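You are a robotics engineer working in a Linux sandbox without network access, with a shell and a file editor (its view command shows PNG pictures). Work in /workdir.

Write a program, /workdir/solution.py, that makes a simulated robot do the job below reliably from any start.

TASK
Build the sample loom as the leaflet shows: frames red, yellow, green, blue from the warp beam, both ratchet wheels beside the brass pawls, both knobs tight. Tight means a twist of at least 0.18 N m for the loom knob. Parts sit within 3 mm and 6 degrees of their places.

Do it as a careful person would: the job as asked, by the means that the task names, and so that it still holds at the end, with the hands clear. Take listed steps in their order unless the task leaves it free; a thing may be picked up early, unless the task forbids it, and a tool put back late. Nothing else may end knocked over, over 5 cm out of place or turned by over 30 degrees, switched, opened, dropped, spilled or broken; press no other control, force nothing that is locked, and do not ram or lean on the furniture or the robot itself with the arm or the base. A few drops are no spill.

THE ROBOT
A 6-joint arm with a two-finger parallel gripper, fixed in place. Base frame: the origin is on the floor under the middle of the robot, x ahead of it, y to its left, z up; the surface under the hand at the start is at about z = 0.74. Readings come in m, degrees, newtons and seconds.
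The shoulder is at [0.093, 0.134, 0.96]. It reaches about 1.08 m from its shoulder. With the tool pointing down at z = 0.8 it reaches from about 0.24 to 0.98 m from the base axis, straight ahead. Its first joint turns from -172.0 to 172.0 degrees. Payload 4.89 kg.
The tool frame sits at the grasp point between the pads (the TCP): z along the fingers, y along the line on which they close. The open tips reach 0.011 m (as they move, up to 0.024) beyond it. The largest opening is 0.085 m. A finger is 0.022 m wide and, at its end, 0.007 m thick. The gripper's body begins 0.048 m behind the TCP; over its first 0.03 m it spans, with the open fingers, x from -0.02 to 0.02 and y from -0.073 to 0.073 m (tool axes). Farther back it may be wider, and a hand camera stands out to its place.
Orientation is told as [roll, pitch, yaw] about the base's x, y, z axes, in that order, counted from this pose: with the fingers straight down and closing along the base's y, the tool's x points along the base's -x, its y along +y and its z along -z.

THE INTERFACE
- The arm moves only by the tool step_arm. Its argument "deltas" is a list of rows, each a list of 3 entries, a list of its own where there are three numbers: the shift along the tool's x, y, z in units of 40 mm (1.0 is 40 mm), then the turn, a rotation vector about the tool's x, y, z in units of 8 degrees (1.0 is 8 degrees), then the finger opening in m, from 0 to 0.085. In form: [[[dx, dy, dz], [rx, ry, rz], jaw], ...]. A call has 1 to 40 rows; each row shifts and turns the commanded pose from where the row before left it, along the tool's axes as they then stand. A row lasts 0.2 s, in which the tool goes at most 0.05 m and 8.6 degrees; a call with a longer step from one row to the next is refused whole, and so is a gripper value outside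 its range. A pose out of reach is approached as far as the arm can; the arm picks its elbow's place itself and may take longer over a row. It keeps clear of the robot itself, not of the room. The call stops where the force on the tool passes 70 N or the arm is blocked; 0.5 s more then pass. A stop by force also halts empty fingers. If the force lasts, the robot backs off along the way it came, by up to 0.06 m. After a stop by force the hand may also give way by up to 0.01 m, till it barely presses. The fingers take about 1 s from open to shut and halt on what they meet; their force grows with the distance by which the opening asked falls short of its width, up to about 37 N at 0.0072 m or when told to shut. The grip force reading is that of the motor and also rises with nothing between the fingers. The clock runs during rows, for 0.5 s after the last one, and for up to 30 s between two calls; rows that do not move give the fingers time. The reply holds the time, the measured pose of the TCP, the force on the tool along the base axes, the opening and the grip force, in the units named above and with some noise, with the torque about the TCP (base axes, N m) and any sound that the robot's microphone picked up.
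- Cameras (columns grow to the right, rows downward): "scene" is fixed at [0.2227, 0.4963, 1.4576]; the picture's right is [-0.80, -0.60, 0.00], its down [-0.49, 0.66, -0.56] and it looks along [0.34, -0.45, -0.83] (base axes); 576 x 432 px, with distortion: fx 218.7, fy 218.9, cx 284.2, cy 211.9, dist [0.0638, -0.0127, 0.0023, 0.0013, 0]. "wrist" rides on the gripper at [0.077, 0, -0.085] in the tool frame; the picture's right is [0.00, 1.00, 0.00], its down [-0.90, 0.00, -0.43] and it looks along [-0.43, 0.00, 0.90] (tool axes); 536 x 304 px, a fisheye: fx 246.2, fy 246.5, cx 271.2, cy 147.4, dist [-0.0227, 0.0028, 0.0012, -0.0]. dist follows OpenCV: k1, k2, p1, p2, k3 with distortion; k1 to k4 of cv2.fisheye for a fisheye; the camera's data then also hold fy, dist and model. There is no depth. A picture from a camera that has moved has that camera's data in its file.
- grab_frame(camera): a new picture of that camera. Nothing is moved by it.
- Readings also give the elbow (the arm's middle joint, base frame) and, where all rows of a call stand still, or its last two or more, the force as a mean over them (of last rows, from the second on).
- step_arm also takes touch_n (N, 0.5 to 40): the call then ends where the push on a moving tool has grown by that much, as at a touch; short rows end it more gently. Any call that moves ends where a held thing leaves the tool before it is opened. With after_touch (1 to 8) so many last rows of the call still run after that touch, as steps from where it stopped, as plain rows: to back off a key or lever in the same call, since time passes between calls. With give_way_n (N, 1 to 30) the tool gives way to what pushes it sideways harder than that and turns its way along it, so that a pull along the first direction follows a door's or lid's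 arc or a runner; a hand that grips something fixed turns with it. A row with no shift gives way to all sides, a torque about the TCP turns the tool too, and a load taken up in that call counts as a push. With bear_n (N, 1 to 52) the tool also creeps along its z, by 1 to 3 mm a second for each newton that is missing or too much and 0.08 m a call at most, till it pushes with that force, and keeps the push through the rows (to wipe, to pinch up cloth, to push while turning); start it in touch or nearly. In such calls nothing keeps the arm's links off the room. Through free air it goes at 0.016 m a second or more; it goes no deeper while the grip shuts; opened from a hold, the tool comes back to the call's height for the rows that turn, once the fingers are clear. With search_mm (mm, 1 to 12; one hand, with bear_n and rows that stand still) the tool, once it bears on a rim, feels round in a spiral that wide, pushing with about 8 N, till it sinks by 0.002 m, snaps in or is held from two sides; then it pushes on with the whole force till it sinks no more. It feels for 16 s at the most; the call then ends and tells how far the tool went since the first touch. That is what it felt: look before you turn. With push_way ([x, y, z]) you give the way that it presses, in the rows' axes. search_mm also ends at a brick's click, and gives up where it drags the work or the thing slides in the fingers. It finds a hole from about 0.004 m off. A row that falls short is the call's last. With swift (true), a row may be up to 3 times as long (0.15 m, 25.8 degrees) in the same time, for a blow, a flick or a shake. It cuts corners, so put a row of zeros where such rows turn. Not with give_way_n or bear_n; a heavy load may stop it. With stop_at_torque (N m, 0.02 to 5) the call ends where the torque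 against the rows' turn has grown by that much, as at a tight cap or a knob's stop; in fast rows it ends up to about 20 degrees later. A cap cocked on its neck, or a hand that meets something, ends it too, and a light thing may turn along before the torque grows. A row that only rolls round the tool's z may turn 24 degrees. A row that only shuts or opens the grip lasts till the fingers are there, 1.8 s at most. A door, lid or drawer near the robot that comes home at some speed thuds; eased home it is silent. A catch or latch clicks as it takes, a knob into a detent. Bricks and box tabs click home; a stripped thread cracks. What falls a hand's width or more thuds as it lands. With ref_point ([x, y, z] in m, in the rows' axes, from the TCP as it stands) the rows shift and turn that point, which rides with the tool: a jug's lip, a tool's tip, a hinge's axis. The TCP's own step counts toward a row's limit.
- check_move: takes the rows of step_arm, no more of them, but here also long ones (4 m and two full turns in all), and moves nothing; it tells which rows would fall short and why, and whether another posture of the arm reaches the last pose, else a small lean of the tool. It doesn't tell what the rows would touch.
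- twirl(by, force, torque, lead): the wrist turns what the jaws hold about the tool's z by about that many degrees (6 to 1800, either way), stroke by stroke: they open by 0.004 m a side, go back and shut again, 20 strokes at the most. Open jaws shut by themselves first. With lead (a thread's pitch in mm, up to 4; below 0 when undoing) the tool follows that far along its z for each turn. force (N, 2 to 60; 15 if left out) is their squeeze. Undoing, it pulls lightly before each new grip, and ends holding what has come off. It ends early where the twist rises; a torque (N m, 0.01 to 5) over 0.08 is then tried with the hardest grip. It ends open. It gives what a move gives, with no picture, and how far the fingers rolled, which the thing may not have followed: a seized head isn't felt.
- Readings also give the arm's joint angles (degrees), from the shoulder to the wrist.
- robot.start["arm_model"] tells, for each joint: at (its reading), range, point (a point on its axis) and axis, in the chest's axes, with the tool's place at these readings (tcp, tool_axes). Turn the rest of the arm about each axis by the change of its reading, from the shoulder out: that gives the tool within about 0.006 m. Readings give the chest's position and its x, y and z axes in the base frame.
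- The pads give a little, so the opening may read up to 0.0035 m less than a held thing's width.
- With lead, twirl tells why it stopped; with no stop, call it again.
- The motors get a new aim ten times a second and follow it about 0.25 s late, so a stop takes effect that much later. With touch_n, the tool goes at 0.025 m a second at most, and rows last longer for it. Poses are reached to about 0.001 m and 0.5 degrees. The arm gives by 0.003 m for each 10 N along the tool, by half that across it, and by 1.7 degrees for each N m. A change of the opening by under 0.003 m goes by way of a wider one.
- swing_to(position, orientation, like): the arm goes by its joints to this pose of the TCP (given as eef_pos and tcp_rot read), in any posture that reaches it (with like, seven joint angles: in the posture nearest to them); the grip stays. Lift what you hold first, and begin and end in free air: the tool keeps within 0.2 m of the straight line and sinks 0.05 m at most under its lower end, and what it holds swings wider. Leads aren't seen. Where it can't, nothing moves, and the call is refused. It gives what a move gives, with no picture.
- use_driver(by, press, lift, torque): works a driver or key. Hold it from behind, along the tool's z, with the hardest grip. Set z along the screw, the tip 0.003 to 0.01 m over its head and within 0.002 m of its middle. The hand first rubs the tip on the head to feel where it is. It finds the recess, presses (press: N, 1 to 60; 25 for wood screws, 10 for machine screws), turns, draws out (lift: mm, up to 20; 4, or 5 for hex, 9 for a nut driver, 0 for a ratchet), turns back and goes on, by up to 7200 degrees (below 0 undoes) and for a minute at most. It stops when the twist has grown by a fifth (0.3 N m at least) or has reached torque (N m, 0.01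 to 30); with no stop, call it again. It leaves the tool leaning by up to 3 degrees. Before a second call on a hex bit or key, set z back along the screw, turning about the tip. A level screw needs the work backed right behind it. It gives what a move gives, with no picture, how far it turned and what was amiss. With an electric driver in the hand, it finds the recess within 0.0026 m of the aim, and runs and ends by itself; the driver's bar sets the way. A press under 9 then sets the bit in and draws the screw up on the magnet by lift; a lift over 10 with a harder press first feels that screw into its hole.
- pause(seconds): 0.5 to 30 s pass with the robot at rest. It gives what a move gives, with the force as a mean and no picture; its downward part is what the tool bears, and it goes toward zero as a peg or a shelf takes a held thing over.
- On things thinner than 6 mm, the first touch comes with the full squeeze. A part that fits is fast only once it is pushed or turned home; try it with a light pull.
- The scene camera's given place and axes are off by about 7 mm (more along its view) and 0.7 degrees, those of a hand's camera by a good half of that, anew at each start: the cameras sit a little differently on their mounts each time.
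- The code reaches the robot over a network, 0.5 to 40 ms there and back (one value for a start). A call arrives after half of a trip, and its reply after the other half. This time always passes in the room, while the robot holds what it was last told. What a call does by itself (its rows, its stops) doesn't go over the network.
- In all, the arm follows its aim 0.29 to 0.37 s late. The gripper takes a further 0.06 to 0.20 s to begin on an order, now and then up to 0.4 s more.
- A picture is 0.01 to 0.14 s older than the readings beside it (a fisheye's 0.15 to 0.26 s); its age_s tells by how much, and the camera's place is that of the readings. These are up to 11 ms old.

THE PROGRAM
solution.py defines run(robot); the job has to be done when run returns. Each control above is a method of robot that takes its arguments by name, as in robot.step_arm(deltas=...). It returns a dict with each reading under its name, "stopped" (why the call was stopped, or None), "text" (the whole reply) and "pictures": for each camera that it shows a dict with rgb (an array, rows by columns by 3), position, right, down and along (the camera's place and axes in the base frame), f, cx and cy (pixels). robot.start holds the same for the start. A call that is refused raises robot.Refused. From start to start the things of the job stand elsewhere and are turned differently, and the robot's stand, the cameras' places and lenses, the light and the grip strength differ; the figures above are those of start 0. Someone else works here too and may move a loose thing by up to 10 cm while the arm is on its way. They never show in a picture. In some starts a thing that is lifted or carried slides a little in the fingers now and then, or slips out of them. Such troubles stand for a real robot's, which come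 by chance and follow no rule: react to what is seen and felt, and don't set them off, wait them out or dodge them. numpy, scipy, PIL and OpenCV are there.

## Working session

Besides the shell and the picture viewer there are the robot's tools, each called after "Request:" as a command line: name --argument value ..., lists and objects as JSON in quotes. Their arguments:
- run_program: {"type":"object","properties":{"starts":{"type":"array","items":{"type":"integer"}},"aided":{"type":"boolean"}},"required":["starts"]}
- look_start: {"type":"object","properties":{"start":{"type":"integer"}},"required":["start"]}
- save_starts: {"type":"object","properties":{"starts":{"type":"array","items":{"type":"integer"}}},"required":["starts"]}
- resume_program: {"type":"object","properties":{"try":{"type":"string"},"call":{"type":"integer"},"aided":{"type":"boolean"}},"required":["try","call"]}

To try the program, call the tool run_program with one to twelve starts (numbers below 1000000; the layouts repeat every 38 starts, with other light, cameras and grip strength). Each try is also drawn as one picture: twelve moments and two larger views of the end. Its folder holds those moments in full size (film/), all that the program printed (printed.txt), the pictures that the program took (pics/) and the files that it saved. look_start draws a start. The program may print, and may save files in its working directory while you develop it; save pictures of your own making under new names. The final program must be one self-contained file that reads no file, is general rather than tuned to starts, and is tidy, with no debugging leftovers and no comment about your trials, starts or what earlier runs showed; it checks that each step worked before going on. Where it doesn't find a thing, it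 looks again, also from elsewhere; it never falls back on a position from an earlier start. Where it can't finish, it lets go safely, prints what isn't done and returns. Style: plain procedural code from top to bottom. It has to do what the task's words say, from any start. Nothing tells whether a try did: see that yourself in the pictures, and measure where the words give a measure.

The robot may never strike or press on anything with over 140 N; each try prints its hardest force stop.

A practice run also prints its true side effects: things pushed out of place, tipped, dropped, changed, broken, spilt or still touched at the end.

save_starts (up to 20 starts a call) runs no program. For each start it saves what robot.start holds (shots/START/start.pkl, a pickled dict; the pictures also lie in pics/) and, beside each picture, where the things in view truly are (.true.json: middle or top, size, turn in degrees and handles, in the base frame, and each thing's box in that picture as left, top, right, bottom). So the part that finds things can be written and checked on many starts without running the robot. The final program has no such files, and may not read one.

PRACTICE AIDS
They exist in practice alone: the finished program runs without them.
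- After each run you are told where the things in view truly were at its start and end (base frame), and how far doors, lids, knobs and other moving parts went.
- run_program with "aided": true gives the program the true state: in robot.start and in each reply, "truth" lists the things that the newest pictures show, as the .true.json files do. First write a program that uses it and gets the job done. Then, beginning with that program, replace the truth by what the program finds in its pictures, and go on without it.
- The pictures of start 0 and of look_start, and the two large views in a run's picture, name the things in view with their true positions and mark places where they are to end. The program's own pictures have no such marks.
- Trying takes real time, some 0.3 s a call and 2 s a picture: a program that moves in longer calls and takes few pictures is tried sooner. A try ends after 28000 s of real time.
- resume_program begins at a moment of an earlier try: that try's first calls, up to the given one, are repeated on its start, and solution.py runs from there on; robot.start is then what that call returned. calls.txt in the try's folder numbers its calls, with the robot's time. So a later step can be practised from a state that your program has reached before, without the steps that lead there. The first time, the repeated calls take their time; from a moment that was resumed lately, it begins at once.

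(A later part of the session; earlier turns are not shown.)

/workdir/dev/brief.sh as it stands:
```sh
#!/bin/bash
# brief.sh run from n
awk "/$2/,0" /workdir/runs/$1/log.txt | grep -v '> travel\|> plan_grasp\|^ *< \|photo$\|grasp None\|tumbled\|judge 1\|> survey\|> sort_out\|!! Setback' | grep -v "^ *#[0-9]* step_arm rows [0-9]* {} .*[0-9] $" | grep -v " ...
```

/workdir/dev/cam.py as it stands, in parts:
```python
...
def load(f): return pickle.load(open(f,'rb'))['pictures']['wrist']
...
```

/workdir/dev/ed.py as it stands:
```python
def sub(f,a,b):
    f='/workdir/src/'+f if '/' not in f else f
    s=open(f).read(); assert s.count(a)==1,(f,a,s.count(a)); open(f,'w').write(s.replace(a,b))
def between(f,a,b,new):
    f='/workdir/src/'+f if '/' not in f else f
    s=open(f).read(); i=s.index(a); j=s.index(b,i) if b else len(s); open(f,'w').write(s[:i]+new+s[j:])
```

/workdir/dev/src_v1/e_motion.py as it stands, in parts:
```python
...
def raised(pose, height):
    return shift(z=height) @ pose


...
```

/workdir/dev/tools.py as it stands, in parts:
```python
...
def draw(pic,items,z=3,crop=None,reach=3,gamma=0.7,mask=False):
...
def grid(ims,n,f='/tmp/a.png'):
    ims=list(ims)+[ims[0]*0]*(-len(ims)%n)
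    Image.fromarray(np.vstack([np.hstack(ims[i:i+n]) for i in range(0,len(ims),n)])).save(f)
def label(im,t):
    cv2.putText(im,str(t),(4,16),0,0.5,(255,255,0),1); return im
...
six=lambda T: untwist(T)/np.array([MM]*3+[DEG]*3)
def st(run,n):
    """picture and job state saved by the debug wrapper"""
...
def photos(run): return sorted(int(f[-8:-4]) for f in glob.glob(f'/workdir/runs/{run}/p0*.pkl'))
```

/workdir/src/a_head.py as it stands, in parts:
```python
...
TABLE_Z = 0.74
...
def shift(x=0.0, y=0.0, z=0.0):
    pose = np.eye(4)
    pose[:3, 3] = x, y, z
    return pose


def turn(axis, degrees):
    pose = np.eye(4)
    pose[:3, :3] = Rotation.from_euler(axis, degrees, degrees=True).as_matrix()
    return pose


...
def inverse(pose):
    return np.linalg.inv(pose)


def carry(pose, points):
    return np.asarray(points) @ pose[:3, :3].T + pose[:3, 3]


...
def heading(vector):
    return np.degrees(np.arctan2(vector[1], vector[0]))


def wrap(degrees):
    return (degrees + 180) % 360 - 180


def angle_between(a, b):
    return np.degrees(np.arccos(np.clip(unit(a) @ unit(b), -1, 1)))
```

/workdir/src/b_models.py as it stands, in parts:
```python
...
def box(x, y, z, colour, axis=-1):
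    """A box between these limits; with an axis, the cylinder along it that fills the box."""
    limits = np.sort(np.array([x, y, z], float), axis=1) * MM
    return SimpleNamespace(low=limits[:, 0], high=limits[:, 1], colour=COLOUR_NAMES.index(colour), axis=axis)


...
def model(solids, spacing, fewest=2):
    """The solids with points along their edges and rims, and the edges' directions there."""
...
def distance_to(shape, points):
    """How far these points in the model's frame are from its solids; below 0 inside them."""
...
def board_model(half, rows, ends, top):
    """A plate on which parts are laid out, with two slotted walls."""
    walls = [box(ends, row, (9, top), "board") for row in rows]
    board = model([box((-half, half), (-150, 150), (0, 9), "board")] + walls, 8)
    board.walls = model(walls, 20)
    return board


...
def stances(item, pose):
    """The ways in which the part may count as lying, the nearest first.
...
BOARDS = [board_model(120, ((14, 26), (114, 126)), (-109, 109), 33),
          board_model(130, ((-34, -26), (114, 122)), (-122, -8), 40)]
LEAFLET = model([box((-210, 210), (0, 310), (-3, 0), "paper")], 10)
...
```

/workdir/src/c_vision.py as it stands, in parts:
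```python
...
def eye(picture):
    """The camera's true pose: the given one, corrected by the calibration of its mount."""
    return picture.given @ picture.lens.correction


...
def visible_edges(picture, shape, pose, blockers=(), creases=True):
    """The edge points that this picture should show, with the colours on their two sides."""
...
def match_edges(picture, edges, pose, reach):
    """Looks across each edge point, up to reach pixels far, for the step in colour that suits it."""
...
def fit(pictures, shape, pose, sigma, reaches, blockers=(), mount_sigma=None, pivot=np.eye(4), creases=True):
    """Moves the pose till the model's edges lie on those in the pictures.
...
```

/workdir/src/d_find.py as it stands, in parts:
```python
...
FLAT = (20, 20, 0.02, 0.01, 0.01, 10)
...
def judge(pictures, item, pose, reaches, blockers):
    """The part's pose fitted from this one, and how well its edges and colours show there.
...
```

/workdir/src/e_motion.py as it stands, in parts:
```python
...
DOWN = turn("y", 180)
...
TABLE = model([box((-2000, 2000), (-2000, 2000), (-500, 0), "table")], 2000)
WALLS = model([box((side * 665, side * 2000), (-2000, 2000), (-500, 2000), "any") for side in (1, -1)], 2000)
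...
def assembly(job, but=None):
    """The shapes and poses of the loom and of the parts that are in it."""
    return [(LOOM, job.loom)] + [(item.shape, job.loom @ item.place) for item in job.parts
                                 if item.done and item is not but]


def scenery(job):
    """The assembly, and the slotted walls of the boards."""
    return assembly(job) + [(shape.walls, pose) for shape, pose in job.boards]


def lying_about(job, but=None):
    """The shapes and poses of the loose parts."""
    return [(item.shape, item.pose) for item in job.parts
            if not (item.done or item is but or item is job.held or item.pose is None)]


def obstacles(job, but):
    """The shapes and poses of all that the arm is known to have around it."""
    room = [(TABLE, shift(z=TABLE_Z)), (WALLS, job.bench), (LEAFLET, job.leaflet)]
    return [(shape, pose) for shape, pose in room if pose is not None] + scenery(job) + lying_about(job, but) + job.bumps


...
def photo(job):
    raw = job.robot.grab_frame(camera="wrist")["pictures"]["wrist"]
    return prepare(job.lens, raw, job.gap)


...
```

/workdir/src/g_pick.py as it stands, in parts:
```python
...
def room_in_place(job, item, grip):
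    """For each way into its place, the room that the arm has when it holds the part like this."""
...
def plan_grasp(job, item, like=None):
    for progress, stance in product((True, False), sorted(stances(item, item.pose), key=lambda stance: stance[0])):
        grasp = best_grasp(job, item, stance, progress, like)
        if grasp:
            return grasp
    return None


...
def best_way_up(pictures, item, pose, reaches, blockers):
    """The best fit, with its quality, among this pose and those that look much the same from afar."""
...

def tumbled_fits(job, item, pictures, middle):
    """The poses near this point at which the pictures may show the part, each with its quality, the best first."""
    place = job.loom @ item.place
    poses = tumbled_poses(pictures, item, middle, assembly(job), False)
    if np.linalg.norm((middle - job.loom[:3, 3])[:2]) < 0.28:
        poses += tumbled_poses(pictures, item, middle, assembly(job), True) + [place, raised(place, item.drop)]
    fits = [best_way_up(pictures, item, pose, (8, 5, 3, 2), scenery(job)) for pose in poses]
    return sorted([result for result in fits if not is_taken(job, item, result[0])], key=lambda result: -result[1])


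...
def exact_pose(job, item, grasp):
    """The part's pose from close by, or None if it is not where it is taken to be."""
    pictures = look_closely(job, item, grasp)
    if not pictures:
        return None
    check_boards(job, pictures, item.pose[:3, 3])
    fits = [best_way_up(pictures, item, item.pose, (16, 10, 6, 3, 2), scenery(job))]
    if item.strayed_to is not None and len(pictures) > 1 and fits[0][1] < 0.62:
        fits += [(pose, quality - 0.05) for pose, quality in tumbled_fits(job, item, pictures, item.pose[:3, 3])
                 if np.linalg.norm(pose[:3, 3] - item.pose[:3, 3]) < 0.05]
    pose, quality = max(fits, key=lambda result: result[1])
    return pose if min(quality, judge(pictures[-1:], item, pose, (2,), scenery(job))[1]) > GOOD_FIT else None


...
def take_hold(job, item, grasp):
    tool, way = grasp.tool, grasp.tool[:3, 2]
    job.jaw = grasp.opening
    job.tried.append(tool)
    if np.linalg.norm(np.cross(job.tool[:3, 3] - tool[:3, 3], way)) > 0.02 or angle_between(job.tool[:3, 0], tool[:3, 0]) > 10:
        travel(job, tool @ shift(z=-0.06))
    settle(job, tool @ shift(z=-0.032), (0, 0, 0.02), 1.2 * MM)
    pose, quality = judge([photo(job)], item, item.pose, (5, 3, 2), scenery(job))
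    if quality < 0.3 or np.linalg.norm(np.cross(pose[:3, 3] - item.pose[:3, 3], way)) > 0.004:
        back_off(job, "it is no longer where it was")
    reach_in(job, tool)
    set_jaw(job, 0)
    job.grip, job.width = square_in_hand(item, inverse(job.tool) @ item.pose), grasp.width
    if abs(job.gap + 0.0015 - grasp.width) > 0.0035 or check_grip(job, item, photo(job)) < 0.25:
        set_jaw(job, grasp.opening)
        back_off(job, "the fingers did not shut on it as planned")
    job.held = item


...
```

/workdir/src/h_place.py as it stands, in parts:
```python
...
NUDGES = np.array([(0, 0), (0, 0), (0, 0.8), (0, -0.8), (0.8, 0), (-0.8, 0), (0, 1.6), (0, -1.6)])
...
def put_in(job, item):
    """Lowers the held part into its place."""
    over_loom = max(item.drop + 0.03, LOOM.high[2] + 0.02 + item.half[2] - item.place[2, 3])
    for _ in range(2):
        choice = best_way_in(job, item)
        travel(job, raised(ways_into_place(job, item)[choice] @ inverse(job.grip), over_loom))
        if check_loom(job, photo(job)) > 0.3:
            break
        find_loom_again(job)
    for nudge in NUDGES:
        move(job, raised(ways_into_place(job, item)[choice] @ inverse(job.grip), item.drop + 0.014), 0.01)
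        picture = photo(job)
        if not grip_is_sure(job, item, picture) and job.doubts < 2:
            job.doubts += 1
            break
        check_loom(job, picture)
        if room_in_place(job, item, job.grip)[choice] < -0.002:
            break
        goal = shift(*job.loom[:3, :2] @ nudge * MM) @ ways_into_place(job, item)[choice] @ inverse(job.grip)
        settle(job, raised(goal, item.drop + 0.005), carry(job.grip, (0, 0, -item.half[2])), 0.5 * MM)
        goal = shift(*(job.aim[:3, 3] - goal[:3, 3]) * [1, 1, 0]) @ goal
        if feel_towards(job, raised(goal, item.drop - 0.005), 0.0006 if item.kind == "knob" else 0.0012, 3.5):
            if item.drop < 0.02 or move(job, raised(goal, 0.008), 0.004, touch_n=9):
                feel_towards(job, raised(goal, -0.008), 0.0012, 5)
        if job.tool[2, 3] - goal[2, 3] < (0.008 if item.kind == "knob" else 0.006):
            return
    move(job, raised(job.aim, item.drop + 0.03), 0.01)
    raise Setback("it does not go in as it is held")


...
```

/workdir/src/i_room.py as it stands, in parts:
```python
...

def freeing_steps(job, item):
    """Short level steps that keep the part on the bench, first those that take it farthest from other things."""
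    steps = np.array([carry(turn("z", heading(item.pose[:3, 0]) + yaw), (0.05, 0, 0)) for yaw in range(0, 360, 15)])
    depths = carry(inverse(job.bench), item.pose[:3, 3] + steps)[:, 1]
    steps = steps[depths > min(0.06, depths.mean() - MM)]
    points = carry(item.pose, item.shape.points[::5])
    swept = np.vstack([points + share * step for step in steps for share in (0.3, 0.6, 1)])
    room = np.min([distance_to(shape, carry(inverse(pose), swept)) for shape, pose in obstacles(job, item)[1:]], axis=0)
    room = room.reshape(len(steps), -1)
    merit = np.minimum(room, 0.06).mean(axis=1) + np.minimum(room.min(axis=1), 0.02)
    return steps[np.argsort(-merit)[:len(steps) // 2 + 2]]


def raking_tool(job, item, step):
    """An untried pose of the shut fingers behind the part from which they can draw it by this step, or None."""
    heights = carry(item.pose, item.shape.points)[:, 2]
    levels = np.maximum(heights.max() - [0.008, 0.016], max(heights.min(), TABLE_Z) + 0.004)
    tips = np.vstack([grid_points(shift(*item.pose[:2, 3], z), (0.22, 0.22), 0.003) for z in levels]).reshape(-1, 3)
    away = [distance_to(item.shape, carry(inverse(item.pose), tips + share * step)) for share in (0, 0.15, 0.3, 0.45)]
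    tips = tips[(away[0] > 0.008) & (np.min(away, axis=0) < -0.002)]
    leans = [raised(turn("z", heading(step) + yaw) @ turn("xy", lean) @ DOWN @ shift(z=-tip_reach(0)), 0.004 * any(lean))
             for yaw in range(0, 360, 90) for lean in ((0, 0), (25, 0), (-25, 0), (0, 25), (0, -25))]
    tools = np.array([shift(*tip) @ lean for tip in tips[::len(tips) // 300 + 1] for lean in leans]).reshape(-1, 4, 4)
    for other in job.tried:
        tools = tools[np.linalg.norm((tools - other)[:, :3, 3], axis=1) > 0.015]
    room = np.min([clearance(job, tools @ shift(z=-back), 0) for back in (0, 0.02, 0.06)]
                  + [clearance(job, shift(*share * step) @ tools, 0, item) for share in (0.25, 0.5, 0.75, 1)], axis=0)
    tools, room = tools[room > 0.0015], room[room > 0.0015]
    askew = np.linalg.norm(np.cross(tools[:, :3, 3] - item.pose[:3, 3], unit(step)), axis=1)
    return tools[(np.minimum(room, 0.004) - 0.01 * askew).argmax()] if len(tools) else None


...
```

```bash
cd /workdir && dev/brief.sh 030_start77 '^> locate reed rail' 40; echo; dev/brief.sh 030_start63 '=== shove' 200 | grep -v "tilt [89][0-9]\|tilt 10[0-9]\|front cross beam \[\|back cross beam \[\|settled\|> pick_up\|> make_room\|> locate" | awk '!(/judge 2/ && last ~ /judge 2/) {print} {last=$0}' | head -75
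```

```text
> locate reed rail
 grasp [ 8. 0. 18.82 0. -0. 180. ] open 40 direct True turns 0
 judge 2 q 0.80 [ 285.37 -463.49 746.67] yaw 39.26 tilt 0.2 truth d [ 0.37 -0.49 -1.33] dyaw -179.7 tilt 0
 judge 2 q 0.80 [ 285.37 -463.49 746.66] yaw 39.26 tilt 0.2 truth d [ 0.37 -0.49 -1.34] dyaw -179.7 tilt 0
 judge 2 q 0.65 [ 284.9 -463.27 753.67] yaw 39.23 tilt 104.4 truth d [-0.1 -0.27 5.67] dyaw -179.8 tilt 0
 grasp [ 8. 0. 18.82 0. -0. 180. ] open 40 direct True turns 0
> pick_up reed rail
 > take_hold reed rail
 settled [ 0.16 0.74 -0.44 -0. -0.4 -0.14]
 #204 rows 12 {3.5} p [ 292.5 -457.9 771.2] r [0.0 -0.5 -140.6] F [0.2 0.1 0.3] gap 40.6 0.1 STOP 11 touch 
 #205 rows 3 {3.5} p [ 292.6 -458.9 771.5] r [-0.2 -0.1 -140.6] F [0.5 1.0 1.0] gap 40.6 0.0 STOP 2 touch 
reed rail: a finger met something 
> locate reed rail
 grasp [-20. 0. 18.82 0. -0. 0. ] open 40 direct True turns 0
 judge 2 q 0.90 [ 285.27 -463.32 746.64] yaw 39.29 tilt 0.3 truth d [ 0.27 -0.32 -1.36] dyaw -179.7 tilt 0
 judge 2 q 0.90 [ 285.26 -463.32 746.63] yaw 39.29 tilt 0.3 truth d [ 0.26 -0.32 -1.37] dyaw -179.7 tilt 0
 judge 2 q 0.51 [ 283.71 -461.18 754.44] yaw 38.72 tilt 95.2 truth d [-1.29 1.82 6.44] dyaw 179.7 tilt 0
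 grasp [-20. -0. 18.82 0. -0. -0. ] open 40 direct True turns 0
> pick_up reed rail
 > take_hold reed rail
 settled [-0.72 0.83 0.36 -0.1 -0.09 0.29]
 #214 rows 12 {3.5} p [ 269.3 -475.4 771.5] r [0.0 -0.4 39.0] F [-0.2 0.4 1.0] gap 40.5 0.0 STOP 11 touch 
 #215 rows 4 {3.5} p [ 269.5 -474.6 771.3] r [-0.2 -0.2 39.1] F [0.0 1.3 1.2] gap 40.5 0.1 STOP 2 touch 
reed rail: a finger met something 
> locate reed rail
 grasp [ 36. -0. 18.82 0. 0. 180. ] open 40 direct True turns 0
 judge 2 q 0.80 [ 285.31 -463.44 747.2 ] yaw 39.30 tilt 0.3 truth d [ 0.31 -0.44 -0.8 ] dyaw -179.7 tilt 0
 judge 2 q 0.80 [ 285.31 -463.44 747.18] yaw 39.30 tilt 0.3 truth d [ 0.31 -0.44 -0.82] dyaw -179.7 tilt 0
 judge 2 q 0.68 [ 285.25 -462.91 753.94] yaw 39.25 tilt 103.6 truth d [0.25 0.09 5.94] dyaw -179.8 tilt 0
 grasp [ 36. 0. 18.82 0. 0. 180. ] open 40 direct True turns 0
> pick_up reed rail
 > take_hold reed rail
 settled [-0.53 -0.38 -0.49 0.1 0.08 0.1 ]
 #224 rows 12 {3.5} p [ 312.8 -440.5 771.5] r [-0.1 0.3 -140.8] F [0.2 0.1 2.1] gap 40.3 0.0 STOP 11 touch 
 #225 rows 3 {3.5} p [ 312.8 -440.5 771.5] r [-0.1 0.3 -140.8] F [0.1 -0.8 0.3] gap 40.3 0.1 STOP 2 touch 
reed rail: a finger met something 
> locate reed rail
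 grasp [-55. 0. 18.82 0. -0. -0. ] open 40 direct True turns 0
 judge 2 q 0.87 [ 286.21 -463.23 745.5 ] yaw 39.33 tilt 0.5 truth d [ 1.21 -0.23 -2.5 ] dyaw -179.7 tilt 0
 judge 2 q 0.87 [ 286.2 -463.23 745.49] yaw 39.33 tilt 0.5 truth d [ 1.2 -0.23 -2.51] dyaw -179.7 tilt 0

#234 rows 32 {3.5} p [715.6 -98.2 778.4] r [0.0 -0.2 66.6] F [0.0 0.0 0.2] gap 0.0 26.9 
#235 rows 35 {4} p [ 778.4 -126.4 778.5] r [0.1 -0.2 66.6] F [-2.8 0.6 0.0] gap 0.0 26.3 
 grasp [ 8. -0. 17.72 0. 0. 180. ] open 42 direct True turns 0
 judge 2 q 0.00 [ 736.86 -105.06 756.68] yaw -126.54 tilt 1.1 truth d [ 33.86 -28.06 -1.32] dyaw -178.5 tilt 0
 > look_around back cross beam
 judge 2 q 0.89 [ 798.27 -139.41 756.29] yaw 52.33 tilt 2.5 truth d [ 0.27 -0.41 -1.71] dyaw 0.3 tilt 0
 > rake_clear back cross beam
 #274 rows 22 {3.5} p [857.6 -52.7 783.5] r [25.1 0.0 -157.5] F [-0.6 0.7 0.2] gap 0.2 26.3 
 #275 rows 26 {8} p [811.1 -70.9 784.2] r [25.1 0.0 -157.5] F [-0.4 0.2 -0.2] gap 0.2 25.7 
 > look_around back cross beam
 judge 2 q 0.91 [ 778.63 -160.19 755.72] yaw 54.31 tilt 0.1 truth d [ 0.63 -0.19 -2.28] dyaw 0.3 tilt 0
 > rake_clear back cross beam
 #310 rows 21 {3.5} p [ 721.1 -253.7 778.9] r [0.0 25.0 -95.7] F [0.0 -0.4 -0.5] gap 0.2 21.8 
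 #311 rows 27 {8} p [ 726.2 -205.3 778.5] r [0.0 25.0 -95.7] F [-0.7 -0.2 0.1] gap 0.2 21.5 
 > look_around back cross beam
 judge 2 q 0.89 [ 798.63 -130.99 755.81] yaw 50.55 tilt 0.7 truth d [ 0.63 0.01 -2.19] dyaw 0.5 tilt 0
 > rake_clear back cross beam
 #346 rows 21 {3.5} p [867.2 -59.4 791.2] r [0.0 -0.1 -174.4] F [1.1 -0.1 0.8] gap 0.0 18.2 STOP 16 touch 
 #347 rows 7 {3.5} p [867.2 -59.4 791.2] r [0.0 -0.1 -174.4] F [0.2 0.0 0.2] gap 0.0 18.8 STOP 3 touch 
back cross beam: a finger met something 
 judge 2 q 0.91 [ 798.78 -131.07 755.86] yaw 50.53 tilt 0.7 truth d [ 0.78 -0.07 -2.14] dyaw 0.5 tilt 0
 > rake_clear back cross beam
 #356 rows 21 {3.5} p [ 731. -213.5 775.6] r [0.0 25.1 -174.4] F [0.2 -0.2 0.9] gap 0.0 24.0 
 #357 rows 27 {8} p [ 726.2 -163.4 775.1] r [0.0 25.1 -174.4] F [0.6 -0.7 2.3] gap 0.0 22.8 
 > look_around back cross beam
 grasp [ 36. -0. 17.72 0. 0. 180. ] open 29 direct True turns 0
 judge 2 q 0.87 [ 813.83 -106.57 757.25] yaw -133.57 tilt 0.0 truth d [-0.17 0.43 -0.75] dyaw 179.4 tilt 0
 grasp [ 36. 0. 17.72 0. 0. 180. ] open 29 direct True turns 0
 > take_hold back cross beam
 #393 rows 12 {3.5} p [ 789.7 -132.8 790.6] r [-0.1 -0.1 46.4] F [0.2 -1.2 0.2] gap 29.2 0.0 STOP 8 touch 
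 #394 rows 7 {3.5} p [ 789.7 -132.7 790.6] r [-0.1 -0.1 46.4] F [-0.1 -0.7 0.3] gap 29.2 0.2 STOP 3 touch 
back cross beam: a finger met something 
 grasp [ 72. 0. 17.72 0. 0. 180. ] open 29 direct True turns 0
 judge 2 q 0.86 [ 813.69 -106.92 757.6 ] yaw -133.58 tilt 0.1 truth d [-0.31 0.08 -0.4 ] dyaw 179.4 tilt 0
 grasp [ 72. -0. 17.72 0. -0. 180. ] open 29 direct True turns 0
 > take_hold back cross beam
 #403 rows 12 {3.5} p [ 763.8 -158.6 787. ] r [0.1 0.1 46.4] F [-0.7 0.6 0.3] gap 29.2 0.0 STOP 10 touch 
 #404 rows 5 {3.5} p [ 763.7 -158.9 786.6] r [0.1 0.2 46.4] F [0.5 0.9 0.3] gap 29.2 0.0 STOP 3 touch 
back cross beam: a finger met something 
 judge 2 q 0.87 [ 814.69 -107.57 755.45] yaw -133.19 tilt 0.7 truth d [ 0.69 -0.57 -2.55] dyaw 179.8 tilt 0
 > rake_clear back cross beam
 #413 rows 21 {3.5} p [890.1 -69.1 790.9] r [0.2 0.0 136.6] F [0.2 0.6 1.0] gap 0.0 16.8 STOP 17 touch 
 #414 rows 7 {3.5} p [890.1 -69.1 790.9] r [0.2 0.0 136.6] F [0.4 -0.3 0.8] gap 0.0 17.0 STOP 3 touch 
back cross beam: a finger met something 
 grasp [ 55. 0. 17.72 0. -0. 180. ] open 29 direct True turns 0
 judge 2 q 0.85 [ 814.41 -107.13 756.76] yaw -133.51 tilt 0.2 truth d [ 0.41 -0.13 -1.24] dyaw 179.5 tilt 0
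 grasp [ 55. 0. 17.72 0. -0. 180. ] open 29 direct True turns 0
 > take_hold back cross beam
 #423 rows 12 {3.5} p [ 776.8 -146.9 790.7] r [-0.1 -0.2 46.7] F [-0.3 0.5 0.3] gap 28.7 0.1 STOP 8 touch 
 #424 rows 7 {3.5} p [ 776.8 -146.9 790.7] r [-0.1 -0.2 46.7] F [-0.1 0.2 1.4] gap 28.7 0.1 STOP 3 touch 
back cross beam: a finger met something 
 judge 2 q 0.85 [ 814.44 -107.36 755.92] yaw -133.22 tilt 0.6 truth d [ 0.44 -0.36 -2.08] dyaw 179.8 tilt 0
 > rake_clear back cross beam
 #433 rows 21 {3.5} p [886.1 -57.7 783. ] r [24.7 0.1 -118.2] F [1.1 -0.2 -0.1] gap 0.1 24.9 
 #434 rows 26 {8} p [842.9 -34.3 782.2] r [24.8 0.1 -118.2] F [0.7 -0.5 -0.3] gap 0.1 25.4 
 > look_around back cross beam
 grasp [-8. 0. 17.72 0. -0. -0. ] open 42 direct True turns 0
 judge 2 q 0.94 [794.65 -95.55 756.73] yaw 65.24 tilt 0.2 truth d [-0.35 0.45 -1.27] dyaw 0.2 tilt 0
 grasp [-8. 0. 17.72 -0. -0. -0. ] open 42 direct True turns 0
 > take_hold back cross beam
 #470 rows 12 {3.5} p [ 790.8 -102.5 774.9] r [-0.2 0.0 65.4] F [-0.5 -0.5 0.0] gap 42.2 0.1 
 grip q 0.97 [-7.79 0.3 18.07 0.03 -0.45 0.09] truth d [-0.03 -0.74 -0.63] dyaw 0.3 tilt 0
 #473 rows 7 {10} p [ 791. -102.7 805.2] r [-0.2 0.0 65.4] F [-0.1 0.7 0.3] gap 22.3 32.3 
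> put_in back cross beam
 loom q 0.56 [ 593.32 -389.14 740. ] yaw 139.85 tilt 0.0 truth d [-1.66 -1.15 0. ] dyaw -0.1 tilt 0
 grip q 0.94 [-7.73 0.33 18.08 0.03 -0.41 0.06] truth d [-0.48 -0.12 -0.47] dyaw -0.4 tilt 1
 loom q 0.46 [ 592.94 -389.05 740. ] yaw 139.87 tilt 0.0 truth d [-2.04 -1.05 0. ] dyaw -0.1 tilt 0
 #482 rows 9 {3.5} p [ 695.3 -485. 856.9] r [0.1 0.4 50.0] F [1.4 -2.8 0.1] gap 22.3 32.7 
 #483 rows 14 {5} p [ 695.7 -485.3 848.5] r [0.1 0.0 50.2] F [0.2 -0.3 0.8] gap 22.3 32.7 STOP 11 touch 
 #484 rows 8 {5} p [ 695.8 -484.7 848.4] r [-0.2 0.1 50.0] F [0.7 -1.1 1.2] gap 22.3 32.5 STOP 5 touch 
> let_go back cross beam
loom q 0.43 [ 592.7 -389.04 740. ] yaw 139.83 tilt 0.0 truth d [-2.29 -1.04 0. ] dyaw -0.2 tilt 0
seat True q 0.96 [-1.06 0.29 -0.22 0.14 0.35 0.03] truth d [ 0.31 -0.85 0.24] tilt 0
 grasp [ 8. 0. 17.72 0. -0. 180. ] open 42 direct True turns 0
 judge 2 q 0.92 [705.06 -76.31 756.56] yaw -127.97 tilt 0.5 truth d [ 0.06 -0.31 -1.44] dyaw -180.0 tilt 0
```

```bash
cd /workdir && export OMP_NUM_THREADS=1 && cat > /tmp/t.py <<'EOF'
exec(open('/workdir/dev/tools.py').read())
for run in ('030_start63','030_start52','030_start40','030_start48'):
    last=None; print(run)
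    for n in photos(run):
        d=pickle.load(open(f'/workdir/runs/{run}/p{n:04d}.pkl','rb'))
        tr=[t for t in d['truth'] or [] if t['name']=='shaft board']
        b=[(i,p) for i,p in d['boards'] if p[1,3]>-0.4]
        if b and tr:
            s=(b[0][0],((b[0][1][:3,3]-tr[0]['centre'])@b[0][1][:3,:2]*1000/3).round().tolist(),round(wrap(heading(b[0][1][:3,0])-tr[0]['yaw'])/2)*2)
            if s!=last: print('  ',n,s[0],np.array(s[1])*3,s[2],end=';')
            last=s
    print()
ims=[]
for n in (272,308,344,389):
    n=max(m for m in photos('030_start63') if m<=n)
    L=[m for m in photos('030_start63') if m<=n]; n=L[-11]
    pic,job=st('030_start63',n); _,j2=st('030_start63',L[-1]); ims.append(label(draw(pic,j2.boards,z=1),n))
grid(ims,2)
EOF
python3 /tmp/t.py
```

```text
030_start63
   42 0 [ 0. -0.] 0;   239 0 [  0. -15.] 0;   243 0 [ 0. -0.] 0;   315 0 [ 3. -0.] 0;   325 0 [ 0. -0.] 0;
030_start52
   42 0 [ 0. -0.] 0;   235 0 [ 0. -6.] 0;   239 0 [ 0. -0.] 0;
030_start40
   42 0 [-0.  0.] 0;
030_start48
   42 0 [ 3. -0.] 0;   81 0 [ 0. -0.] 0;   240 0 [ 0. -3.] 0;   244 0 [ 0. -0.] 0;   280 0 [ 3. -0.] 0;   290 0 [ 0. -0.] 0;   316 0 [ 3. -0.] 0;
```

View /tmp/a.png

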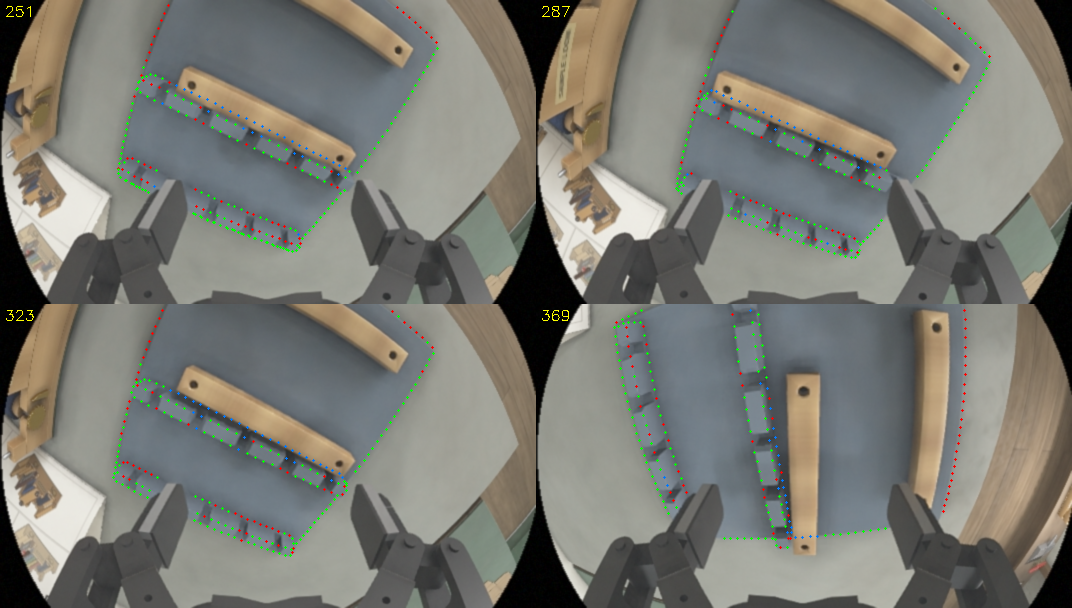

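```bash
cd /workdir && export OMP_NUM_THREADS=1 && cat > dev/t_boarddims.py <<'EOF'
exec(open('/workdir/dev/tools.py').read())
k=int(sys.argv[1]); name=('shaft board','beam board')[k]; S=[]
for run in ('030_start63','030_start52','030_start40','030_start48','030_start44','030_start99'):
    c=[]
    for n in photos(run):
        if n<200: continue
        d=pickle.load(open(f'/workdir/runs/{run}/p{n:04d}.pkl','rb'))
        b=[p for i,p in d['boards'] if i==k]; tr=[t for t in d['truth'] or [] if t['name']==name]
        if b and not d['held'] and np.linalg.norm((d['tool']-b[0])[:2,3])<0.13 and d['tool'][2,3]<1.01: c.append(n)
        if tr: size=tr[0].get('size')
    for n in c[::len(c)//4+1]:
        pic,job=st(run,n); bl=assembly(job)+lying_about(job)
        p,q=fit([pic],BOARDS[k],[p for s,p in job.boards if s is BOARDS[k]][0],FLAT,(8,5,3,2),bl)
        if q>0.45: S.append([pic,p,bl])
print(len(S),size)
P=np.array([[120,-150,150,9,14,26,114,126,-109,109,33],[130,-150,150,9,-34,-26,114,122,-122,-8,40]][k],float)
def mk(P): return model([box((-P[0],P[0]),P[1:3],(0,P[3]),'board')]+[box(P[8:10],r,(P[3],P[10]),'board') for r in (P[4:6],P[6:8])],5)
def score(P):
    m=mk(P); t=0
    for pic,p,bl in S:
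        e=visible_edges(pic,m,p,bl); a=match_edges(pic,e,p,2); t+=np.mean(np.minimum(a.score/0.4,1)/(1+(a.offset/0.7)**2))
    return t/len(S)
best=score(P); print(best)
for it in range(3):
    for i in range(len(P)):
        c=[(score(P+np.eye(len(P))[i]*d),d) for d in ((-4,-2,-1,1,2,4) if it==0 else (-1,-.5,.5,1))]; s,d=max(c)
        if s>best: best=s;P[i]+=d
    for s in S: s[1]=fit([s[0]],mk(P),s[1],FLAT,(3,2),s[2])[0]
    best=score(P); print(P,round(best,3))
EOF
python3 dev/t_boarddims.py 0 > /tmp/o1.txt 2>&1 & python3 dev/t_boarddims.py 1 > /tmp/o2.txt 2>&1; wait; cat /tmp/o1.txt /tmp/o2.txt
```

```text
23 [0.24, 0.3, 0.033]
0.600607290027082
[ 120. -148.  150.    9.   14.   26.  114.  126. -110.  109.   33.] 0.633
[ 120.  -148.   150.     9.    14.    26.   114.   126.  -110.   109.    32.5] 0.64
[ 120.  -148.   150.     9.    14.    26.   114.   126.  -110.   109.    32.5] 0.64
17 [0.26, 0.3, 0.04]
0.59722887336241
[ 130. -150.  149.    9.  -34.  -26.  114.  122. -121.   -8.   40.] 0.631
[ 130.  -150.   148.5    9.   -34.   -26.   114.   122.  -120.5   -8.    40. ] 0.637
[ 130.  -150.   148.5    9.   -34.   -26.   114.   121.5 -120.5   -8.    40. ] 0.638
```

```bash
cd /workdir && export OMP_NUM_THREADS=1 && cp -r src dev/src_v8 && cat > /tmp/e.py <<'EOF'
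exec(open('/workdir/dev/ed.py').read())
sub('b_models.py','''    """A plate on which parts are laid out, with two slotted walls."""
    walls = [box(ends, row, (9, top), "board") for row in rows]
    board = model([box((-half, half), (-150, 150), (0, 9), "board")] + walls, 8)
    board.walls = model(walls, 20)
''','''    """A plate on which parts are laid out, with two slotted walls; those also come by themselves, with some air."""
    plate, air = box((-half, half), (-150, 150), (0, 9), "board"), np.array([-2, 2])
    board = model([plate] + [box(ends, row, (9, top), "board") for row in rows], 8)
    board.walls = model([box(ends + air, row + air, (9, top), "board") for row in rows], 20)
''')
sub('e_motion.py','''    room = [(TABLE, shift(z=TABLE_Z)), (WALLS, job.bench), (LEAFLET, job.leaflet)]
    return [(shape, pose) for shape, pose in room if pose is not None] + scenery(job) + lying_about(job, but) + job.bumps
''','''    things = [(TABLE, shift(z=TABLE_Z)), (WALLS, job.bench), (LEAFLET, job.leaflet)] + scenery(job) + job.bumps
    things += [(shape, raised(pose, -0.004)) for shape, pose in job.boards] + lying_about(job, but)
    return [(shape, pose) for shape, pose in things if pose is not None]
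''')
between('i_room.py','def freeing_steps','def raking_tool','''def freeing_steps(job, item):
    """Short steps, square to the part's sides, that keep it on the bench and give it more room, the best first."""
    first = heading(stances(item, item.pose)[0][1][:3, 0])
    yaws = first + np.arange(0, 360, 30 if item.kind == "knob" else 90)
    steps = np.array([(0, 0, 0)] + [carry(turn("z", yaw), (0.05, 0, 0)) for yaw in yaws])
    points = carry(item.pose, item.shape.points[::5])
    swept = np.vstack([points + share * step for step in steps for share in (0.3, 0.6, 1)])
    around = [(shape, pose) for shape, pose in obstacles(job, item) if all(shape is not flat for flat in [TABLE] + BOARDS)]
    room = np.min([distance_to(shape, carry(inverse(pose), swept)) for shape, pose in around], axis=0)
    room = room.reshape(len(steps), -1)
    merit = np.minimum(room, 0.06).mean(axis=1) + np.minimum(room.min(axis=1), 0.02)
    depth = carry(inverse(job.bench), item.pose[:3, 3] + steps)[:, 1]
    return [steps[i] for i in np.argsort(-merit) if i and merit[i] > merit[0] - 0.004 and depth[i] > min(0.06, depth[0])]


''')
sub('g_pick.py','''def tumbled_fits(job''','''def best_slide(job, item, pictures, pose, quality):
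    """A long part's sides fit even where it has slid lengthwise, so a middling fit is tried all along its length."""
    if item.kind == "knob" or not 0.2 < quality < 0.8:
        return pose, quality
    fits = [judge(pictures, item, pose @ shift(x), (12, 8, 5, 3, 2), scenery(job)) for x in np.linspace(-0.09, 0.09, 14)]
    best = max(fits, key=lambda result: result[1])
    return best if best[1] > quality + 0.1 else (pose, quality)


def tumbled_fits(job''')
sub('g_pick.py','''    fits = [best_way_up(pictures, item, item.pose, (16, 10, 6, 3, 2), scenery(job))]
''','''    fits = [best_slide(job, item, pictures, *best_way_up(pictures, item, item.pose, (16, 10, 6, 3, 2), scenery(job)))]
''')
sub('g_pick.py','''    pose, quality = judge([photo(job)], item, item.pose, (5, 3, 2), scenery(job))
''','''    pictures = [photo(job)]
    pose, quality = best_slide(job, item, pictures, *judge(pictures, item, item.pose, (5, 3, 2), scenery(job)))
''')
sub('h_place.py','''    for nudge in NUDGES:
''','''    upright = job.grip[:3, 2]
    for nudge in NUDGES:
''')
sub('h_place.py','''        if room_in_place(job, item, job.grip)[choice] < -0.002:
''','''        if room_in_place(job, item, job.grip)[choice] < -0.002 or angle_between(upright, job.grip[:3, 2]) > 20:
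''')
EOF
python3 /tmp/e.py
cat > dev/t_slide.py <<'EOF'
exec(open('/workdir/dev/tools.py').read())
import re,collections
rng=np.random.default_rng(0); C=collections.Counter(); _obs=obstacles
for run in sys.argv[1:]:
    L=open(f'/workdir/runs/{run}/log.txt',errors='ignore').read(); seen=set()
    for m in re.finditer(r'> pick_up ([^\n]*)\n(.*?)(?=\n> )',L,re.S):
        ns=[int(n) for n in re.findall(r'#(\d+) photo',m.group(2))]
        if not ns or m.group(1) in seen or 'no longer' in m.group(2): continue
        seen.add(m.group(1))
        pic,job=st(run,ns[0]); item=job.by[m.group(1)]
        if run<'028': job.boards=[(BOARDS[i],p) for i,p in pickle.load(open(f'/workdir/runs/{run}/boards.pkl','rb'))]
        for x in (0,rng.choice([-1,1])*rng.uniform(0.012,0.06)):
            b=item.pose@shift(x); a=judge([pic],item,b,(5,3,2),scenery(job)); p,q=best_slide(job,item,[pic],*a)
            alarm=lambda p,q: q<0.3 or np.linalg.norm(np.cross((p-b)[:3,3],job.tool[:3,2]))>0.004
            C[item.kind,x!=0,bool(alarm(*a)),bool(alarm(p,q))]+=1
            if alarm(p,q)!=(x!=0): print(run,ns[0],item.name,f'x {x*1000:.0f} q {a[1]:.2f} {q:.2f}',six(inverse(item.pose)@p)[:3])
        b=plan_grasp(job,item); B=job.boards; job.boards=[]; a=plan_grasp(job,item)
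        f=lambda r: None if r is None else f'{six(inverse(stances(item, item.pose)[0][1]) @ r.tool @ DOWN).round()} open {r.opening*1000:.0f} {r.direct}'
        if f(a)!=f(b): print('  grasp',run,item.name,f(a),'->',f(b))
for k in sorted(C): print(k,C[k])
EOF
python3 dev/t_slide.py 027_start2{0,1,2,3,4,5,6,7,8} > /tmp/o1.txt 2>&1 & python3 dev/t_slide.py 030_start{88,77,99,40,44,48,52} 028_start{42,46,53} > /tmp/o2.txt 2>&1; wait; cat /tmp/o1.txt /tmp/o2.txt
```

```text
027_start22 58 take-up roller x -27 q 0.40 0.40 [-26.82   0.42   0.66]
027_start24 228 reed rail x 47 q 0.69 0.69 [45.09 -0.19 -1.12]
  grasp 027_start25 back cross beam [  8.   0.  18.   0.   0. 180.] open 42 True -> None
('bar', False, False, False) 34
('bar', np.True_, False, False) 1
('bar', np.True_, False, True) 32
('bar', np.True_, True, True) 1
('frame', False, False, False) 45
('frame', np.True_, False, True) 30
('frame', np.True_, True, True) 15
('knob', False, False, False) 16
('knob', np.True_, True, True) 16
('roller', False, False, False) 18
('roller', np.True_, False, False) 1
('roller', np.True_, False, True) 11
('roller', np.True_, True, True) 6
  grasp 030_start77 reed rail [  8.   0.  19.   0.  -0. 180.] open 40 True -> [ 55.   0.  19.   0.  -0. 180.] open 40 True
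030_start77 281 back cross beam x 0 q 0.55 0.88 [-38.26   0.21  -0.75]
  grasp 030_start99 back cross beam [-8.  0. 18. -0. -0.  0.] open 42 True -> [-8.  0. 18. -0. -0.  0.] open 29 True
030_start40 174 blue heddle frame x -16 q 0.70 0.70 [-17.31   0.07  -3.96]
  grasp 030_start40 back cross beam [  8.   0.  18.   0.  -0. 180.] open 42 True -> [ 69.   0.  19. -13.   0. 180.] open 29 True
  grasp 030_start44 back cross beam [  8.   0.  18.   0.   0. 180.] open 42 True -> [ 72.  -0.  18.   0.   0. 180.] open 42 True
  grasp 030_start48 back cross beam [  8.  -0.  18.   0.  -0. 180.] open 42 True -> [ 55.  -0.  18.   0.  -0. 180.] open 29 True
  grasp 030_start52 back cross beam [-8.  0. 18. -0. -0. -0.] open 42 True -> [-8.  0. 18. -0. -0. -0.] open 29 True
028_start46 153 castle board x 0 q 0.57 0.92 [15.69  0.03  0.57]
('bar', False, False, False) 36
('bar', False, False, True) 2
('bar', np.True_, False, True) 32
('bar', np.True_, True, True) 6
('frame', False, False, False) 35
('frame', np.True_, False, False) 1
('frame', np.True_, False, True) 27
('frame', np.True_, True, True) 7
('knob', False, False, False) 17
('knob', np.True_, True, True) 17
('roller', False, False, False) 14
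('roller', np.True_, False, True) 9
('roller', np.True_, True, True) 5
```

```bash
cd /workdir; ls; wc -l src/*; cat build.sh; ls dev; ls runs | tail -20
```

```text
build.sh
dev
pics
runs
shots
solution.py
src
start0
tab.py
   72 src/a_head.py
  192 src/b_models.py
  241 src/c_vision.py
  250 src/d_find.py
  246 src/e_motion.py
  126 src/f_survey.py
  328 src/g_pick.py
  149 src/h_place.py
   76 src/i_room.py
   90 src/k_run.py
 1770 total
#!/bin/bash
# build.sh [final | extra.py]
cd /workdir
cat src/*.py > solution.py
if [ "$1" != final ]; then
  echo "WRAPPED='pick_up unscrew locate put_in let_go travel survey survey_the_back get_bearings tighten set_down look_for_loom look_around look_everywhere find_loom_again rake_clear take_hold make_room final_check'.split()" >> solution.py
  cat dev/z_debug.py >> solution.py
  [ -n "$1" ] && cat "$1" >> solution.py
fi
python3 -c "import ast;ast.parse(open('solution.py').read())" && wc -l solution.py
P.json
ba.py
brief.sh
cam.py
col.py
ed.py
ex1.py
ex2.py
ex3.py
ex4.py
h17.npy
lib0.py
loomfit.py
loomopt.py
meas.py
resume.py
show.sh
slides.py
src_v1
src_v2
src_v3
src_v4
src_v5
src_v6
src_v7
src_v8
stats.py
t_boarddims.py
t_boards.py
t_boards2.py
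t_cal.py
t_cal2.py
t_cal3.py
t_dims.py
t_find.py
t_grip.py
t_hand.py
t_lost.py
t_lost2.py
t_plan.py
t_room.py
t_route.py
t_slide.py
t_tip.py
t_tip2.py
t_tip3.py
t_tumble.py
t_tumble2.py
tools.py
tries.py
v.py
wheels.py
x1.py
x10.py
x11.py
x12.py
x2.py
x3.py
x4.py
x5.py
x6.py
x7.py
x8.py
x9.py
z_debug.py
028_start50
028_start53
028_start58
028_start61
029_start40
029_start44
029_start48
029_start52
029_start63
029_start77
029_start88
029_start99
030_start40
030_start44
030_start48
030_start52
030_start63
030_start77
030_start88
030_start99
```

```bash
cd /workdir; cat src/i_room.py src/k_run.py
```

```text
# ---------------------------------------------------------------- making room

def is_in_the_way(job, item, other):
    """Whether this other part alone keeps the hand from the part."""
    if other is item or other.done or other.pose is None or np.linalg.norm((other.pose - item.pose)[:3, 3]) > 0.15:
        return False
    pose, other.pose = other.pose, None
    grasp = plan_grasp(job, item)
    other.pose = pose
    return grasp is not None


def freeing_steps(job, item):
    """Short steps, square to the part's sides, that keep it on the bench and give it more room, the best first."""
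    first = heading(stances(item, item.pose)[0][1][:3, 0])
    yaws = first + np.arange(0, 360, 30 if item.kind == "knob" else 90)
    steps = np.array([(0, 0, 0)] + [carry(turn("z", yaw), (0.05, 0, 0)) for yaw in yaws])
    points = carry(item.pose, item.shape.points[::5])
    swept = np.vstack([points + share * step for step in steps for share in (0.3, 0.6, 1)])
    around = [(shape, pose) for shape, pose in obstacles(job, item) if all(shape is not flat for flat in [TABLE] + BOARDS)]
    room = np.min([distance_to(shape, carry(inverse(pose), swept)) for shape, pose in around], axis=0)
    room = room.reshape(len(steps), -1)
    merit = np.minimum(room, 0.06).mean(axis=1) + np.minimum(room.min(axis=1), 0.02)
    depth = carry(inverse(job.bench), item.pose[:3, 3] + steps)[:, 1]
    return [steps[i] for i in np.argsort(-merit) if i and merit[i] > merit[0] - 0.004 and depth[i] > min(0.06, depth[0])]


def raking_tool(job, item, step):
    """An untried pose of the shut fingers behind the part from which they can draw it by this step, or None."""
    heights = carry(item.pose, item.shape.points)[:, 2]
    levels = np.maximum(heights.max() - [0.008, 0.016], max(heights.min(), TABLE_Z) + 0.004)
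    tips = np.vstack([grid_points(shift(*item.pose[:2, 3], z), (0.22, 0.22), 0.003) for z in levels]).reshape(-1, 3)
    away = [distance_to(item.shape, carry(inverse(item.pose), tips + share * step)) for share in (0, 0.15, 0.3, 0.45)]
    tips = tips[(away[0] > 0.008) & (np.min(away, axis=0) < -0.002)]
    leans = [raised(turn("z", heading(step) + yaw) @ turn("xy", lean) @ DOWN @ shift(z=-tip_reach(0)), 0.004 * any(lean))
             for yaw in range(0, 360, 90) for lean in ((0, 0), (25, 0), (-25, 0), (0, 25), (0, -25))]
    tools = np.array([shift(*tip) @ lean for tip in tips[::len(tips) // 300 + 1] for lean in leans]).reshape(-1, 4, 4)
    for other in job.tried:
        tools = tools[np.linalg.norm((tools - other)[:, :3, 3], axis=1) > 0.015]
    room = np.min([clearance(job, tools @ shift(z=-back), 0) for back in (0, 0.02, 0.06)]
                  + [clearance(job, shift(*share * step) @ tools, 0, item) for share in (0.25, 0.5, 0.75, 1)], axis=0)
    tools, room = tools[room > 0.0015], room[room > 0.0015]
    askew = np.linalg.norm(np.cross(tools[:, :3, 3] - item.pose[:3, 3], unit(step)), axis=1)
    return tools[(np.minimum(room, 0.004) - 0.01 * askew).argmax()] if len(tools) else None


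def rake_clear(job, item):
    """Reaches behind the part with shut fingers and draws it to where it has more room."""
    job.bumps = []
    for step in freeing_steps(job, item):
        tool = raking_tool(job, item, step)
        if tool is not None:
            break
    else:
        raise Setback("there is no room to take it")
    job.tried.append(tool)
    set_jaw(job, 0)
    travel(job, tool @ shift(z=-0.06))
    reach_in(job, tool)
    item.pose, item.strayed_to = None, item.pose[:3, 3] + step
    move(job, shift(*step) @ job.aim, 0.002, touch_n=8)
    move(job, shift(*-0.1 * step) @ job.aim @ shift(z=-0.06))


def make_room(job, item):
    """Takes away what keeps the hand from the part, or else draws the part out."""
    for other in job.parts:
        if is_in_the_way(job, item, other):
            grasp = locate(job, other)
            if item.pose is None or plan_grasp(job, item):
                return
            if grasp:
                return pick_up(job, other, grasp)
    rake_clear(job, item)


# ---------------------------------------------------------------- the job

def new_job(robot):
    start, raw = robot.start, robot.start["pictures"]["wrist"]
    job = SimpleNamespace(robot=robot, jaw=OPEN, held=None, grip=None, width=None, loom=None, bench=None, leaflet=None,
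                          bare=None, boards=[], bumps=[], tried=[], doubts=0, searches=0, parts=parts_list(),
                          shoulder=np.add(start["chest position"], start["arm_model"]["point"][0]))
    take_reading(job, start)
    job.aim = job.tool
    job.lens = SimpleNamespace(focal=np.array([raw["f"], raw["fy"]]), centre=np.array([raw["cx"], raw["cy"]]),
                               dist=np.array(raw["dist"]), mount=inverse(job.tool) @ camera_pose(raw),
                               correction=np.eye(4), margin=19, greys=[])
    return job


def begin(job):
    for _ in range(3):
        try:
            return get_bearings(job)
        except Setback as setback:
            print(f"Looking round: {setback}")
    raise Setback("the loom and its parts could not be made out")


def advance(job, item):
    """Finds the part and does what it needs next; tells whether it is then in its place."""
    if job.held:
        set_down(job, job.held)
        job.tried = []
    grasp = locate(job, item)
    if is_home(job, item) and not item.loose:
        return True
    if grasp is None:
        make_room(job, item)
        return False
    pick_up(job, item, grasp)
    if not grasp.direct:
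        return False
    put_in(job, item)
    item.loose = item.kind == "knob" and not tighten(job, item)
    let_go(job, item)
    if item.loose or not seated(job, item):
        raise Setback("it does not sit right")
    return True


def build_in(job, item):
    """Brings one part into its place, trying anew after each setback."""
    job.bumps, job.tried, job.doubts, job.searches = [], [], 0, 0
    latest = job.reading["time"] + 1000
    for _ in range(14):
        try:
            item.done = advance(job, item)
        except Setback as setback:
            print(f"{item.name}: {setback}")
        if item.done:
            return
        if job.searches > 2 or job.reading["time"] > latest:
            break
    raise Setback(f"the {item.name} could not be put in")


def stand_back(job):
    """Sets down whatever is still held and takes the hand well clear."""
    try:
        if job.held:
            set_down(job, job.held)
    except Setback:
        if job.held:
            feel_towards(job, raised(job.tool, TABLE_Z - job.tool[2, 3]), 0.004, 3.5)
            let_go(job, job.held)
    if job.loom is not None:
        yaw = heading(job.loom[:3, 3])
        travel(job, looking_down(carry(turn("z", yaw), (0.5, 0, 1.08)), yaw, 0))


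def run(robot):
    job = new_job(robot)
    try:
        begin(job)
        for item in job.parts:
            build_in(job, item)
    except (Setback, robot.Refused) as trouble:
        print(f"Stopped: {trouble}.")
    try:
        stand_back(job)
    except (Setback, robot.Refused) as trouble:
        print(f"The hand is not clear: {trouble}.")
    missing = [item.name for item in job.parts if not item.done]
    print("Not done: " + ", ".join(missing) + "." if missing else "The loom is built.")
```

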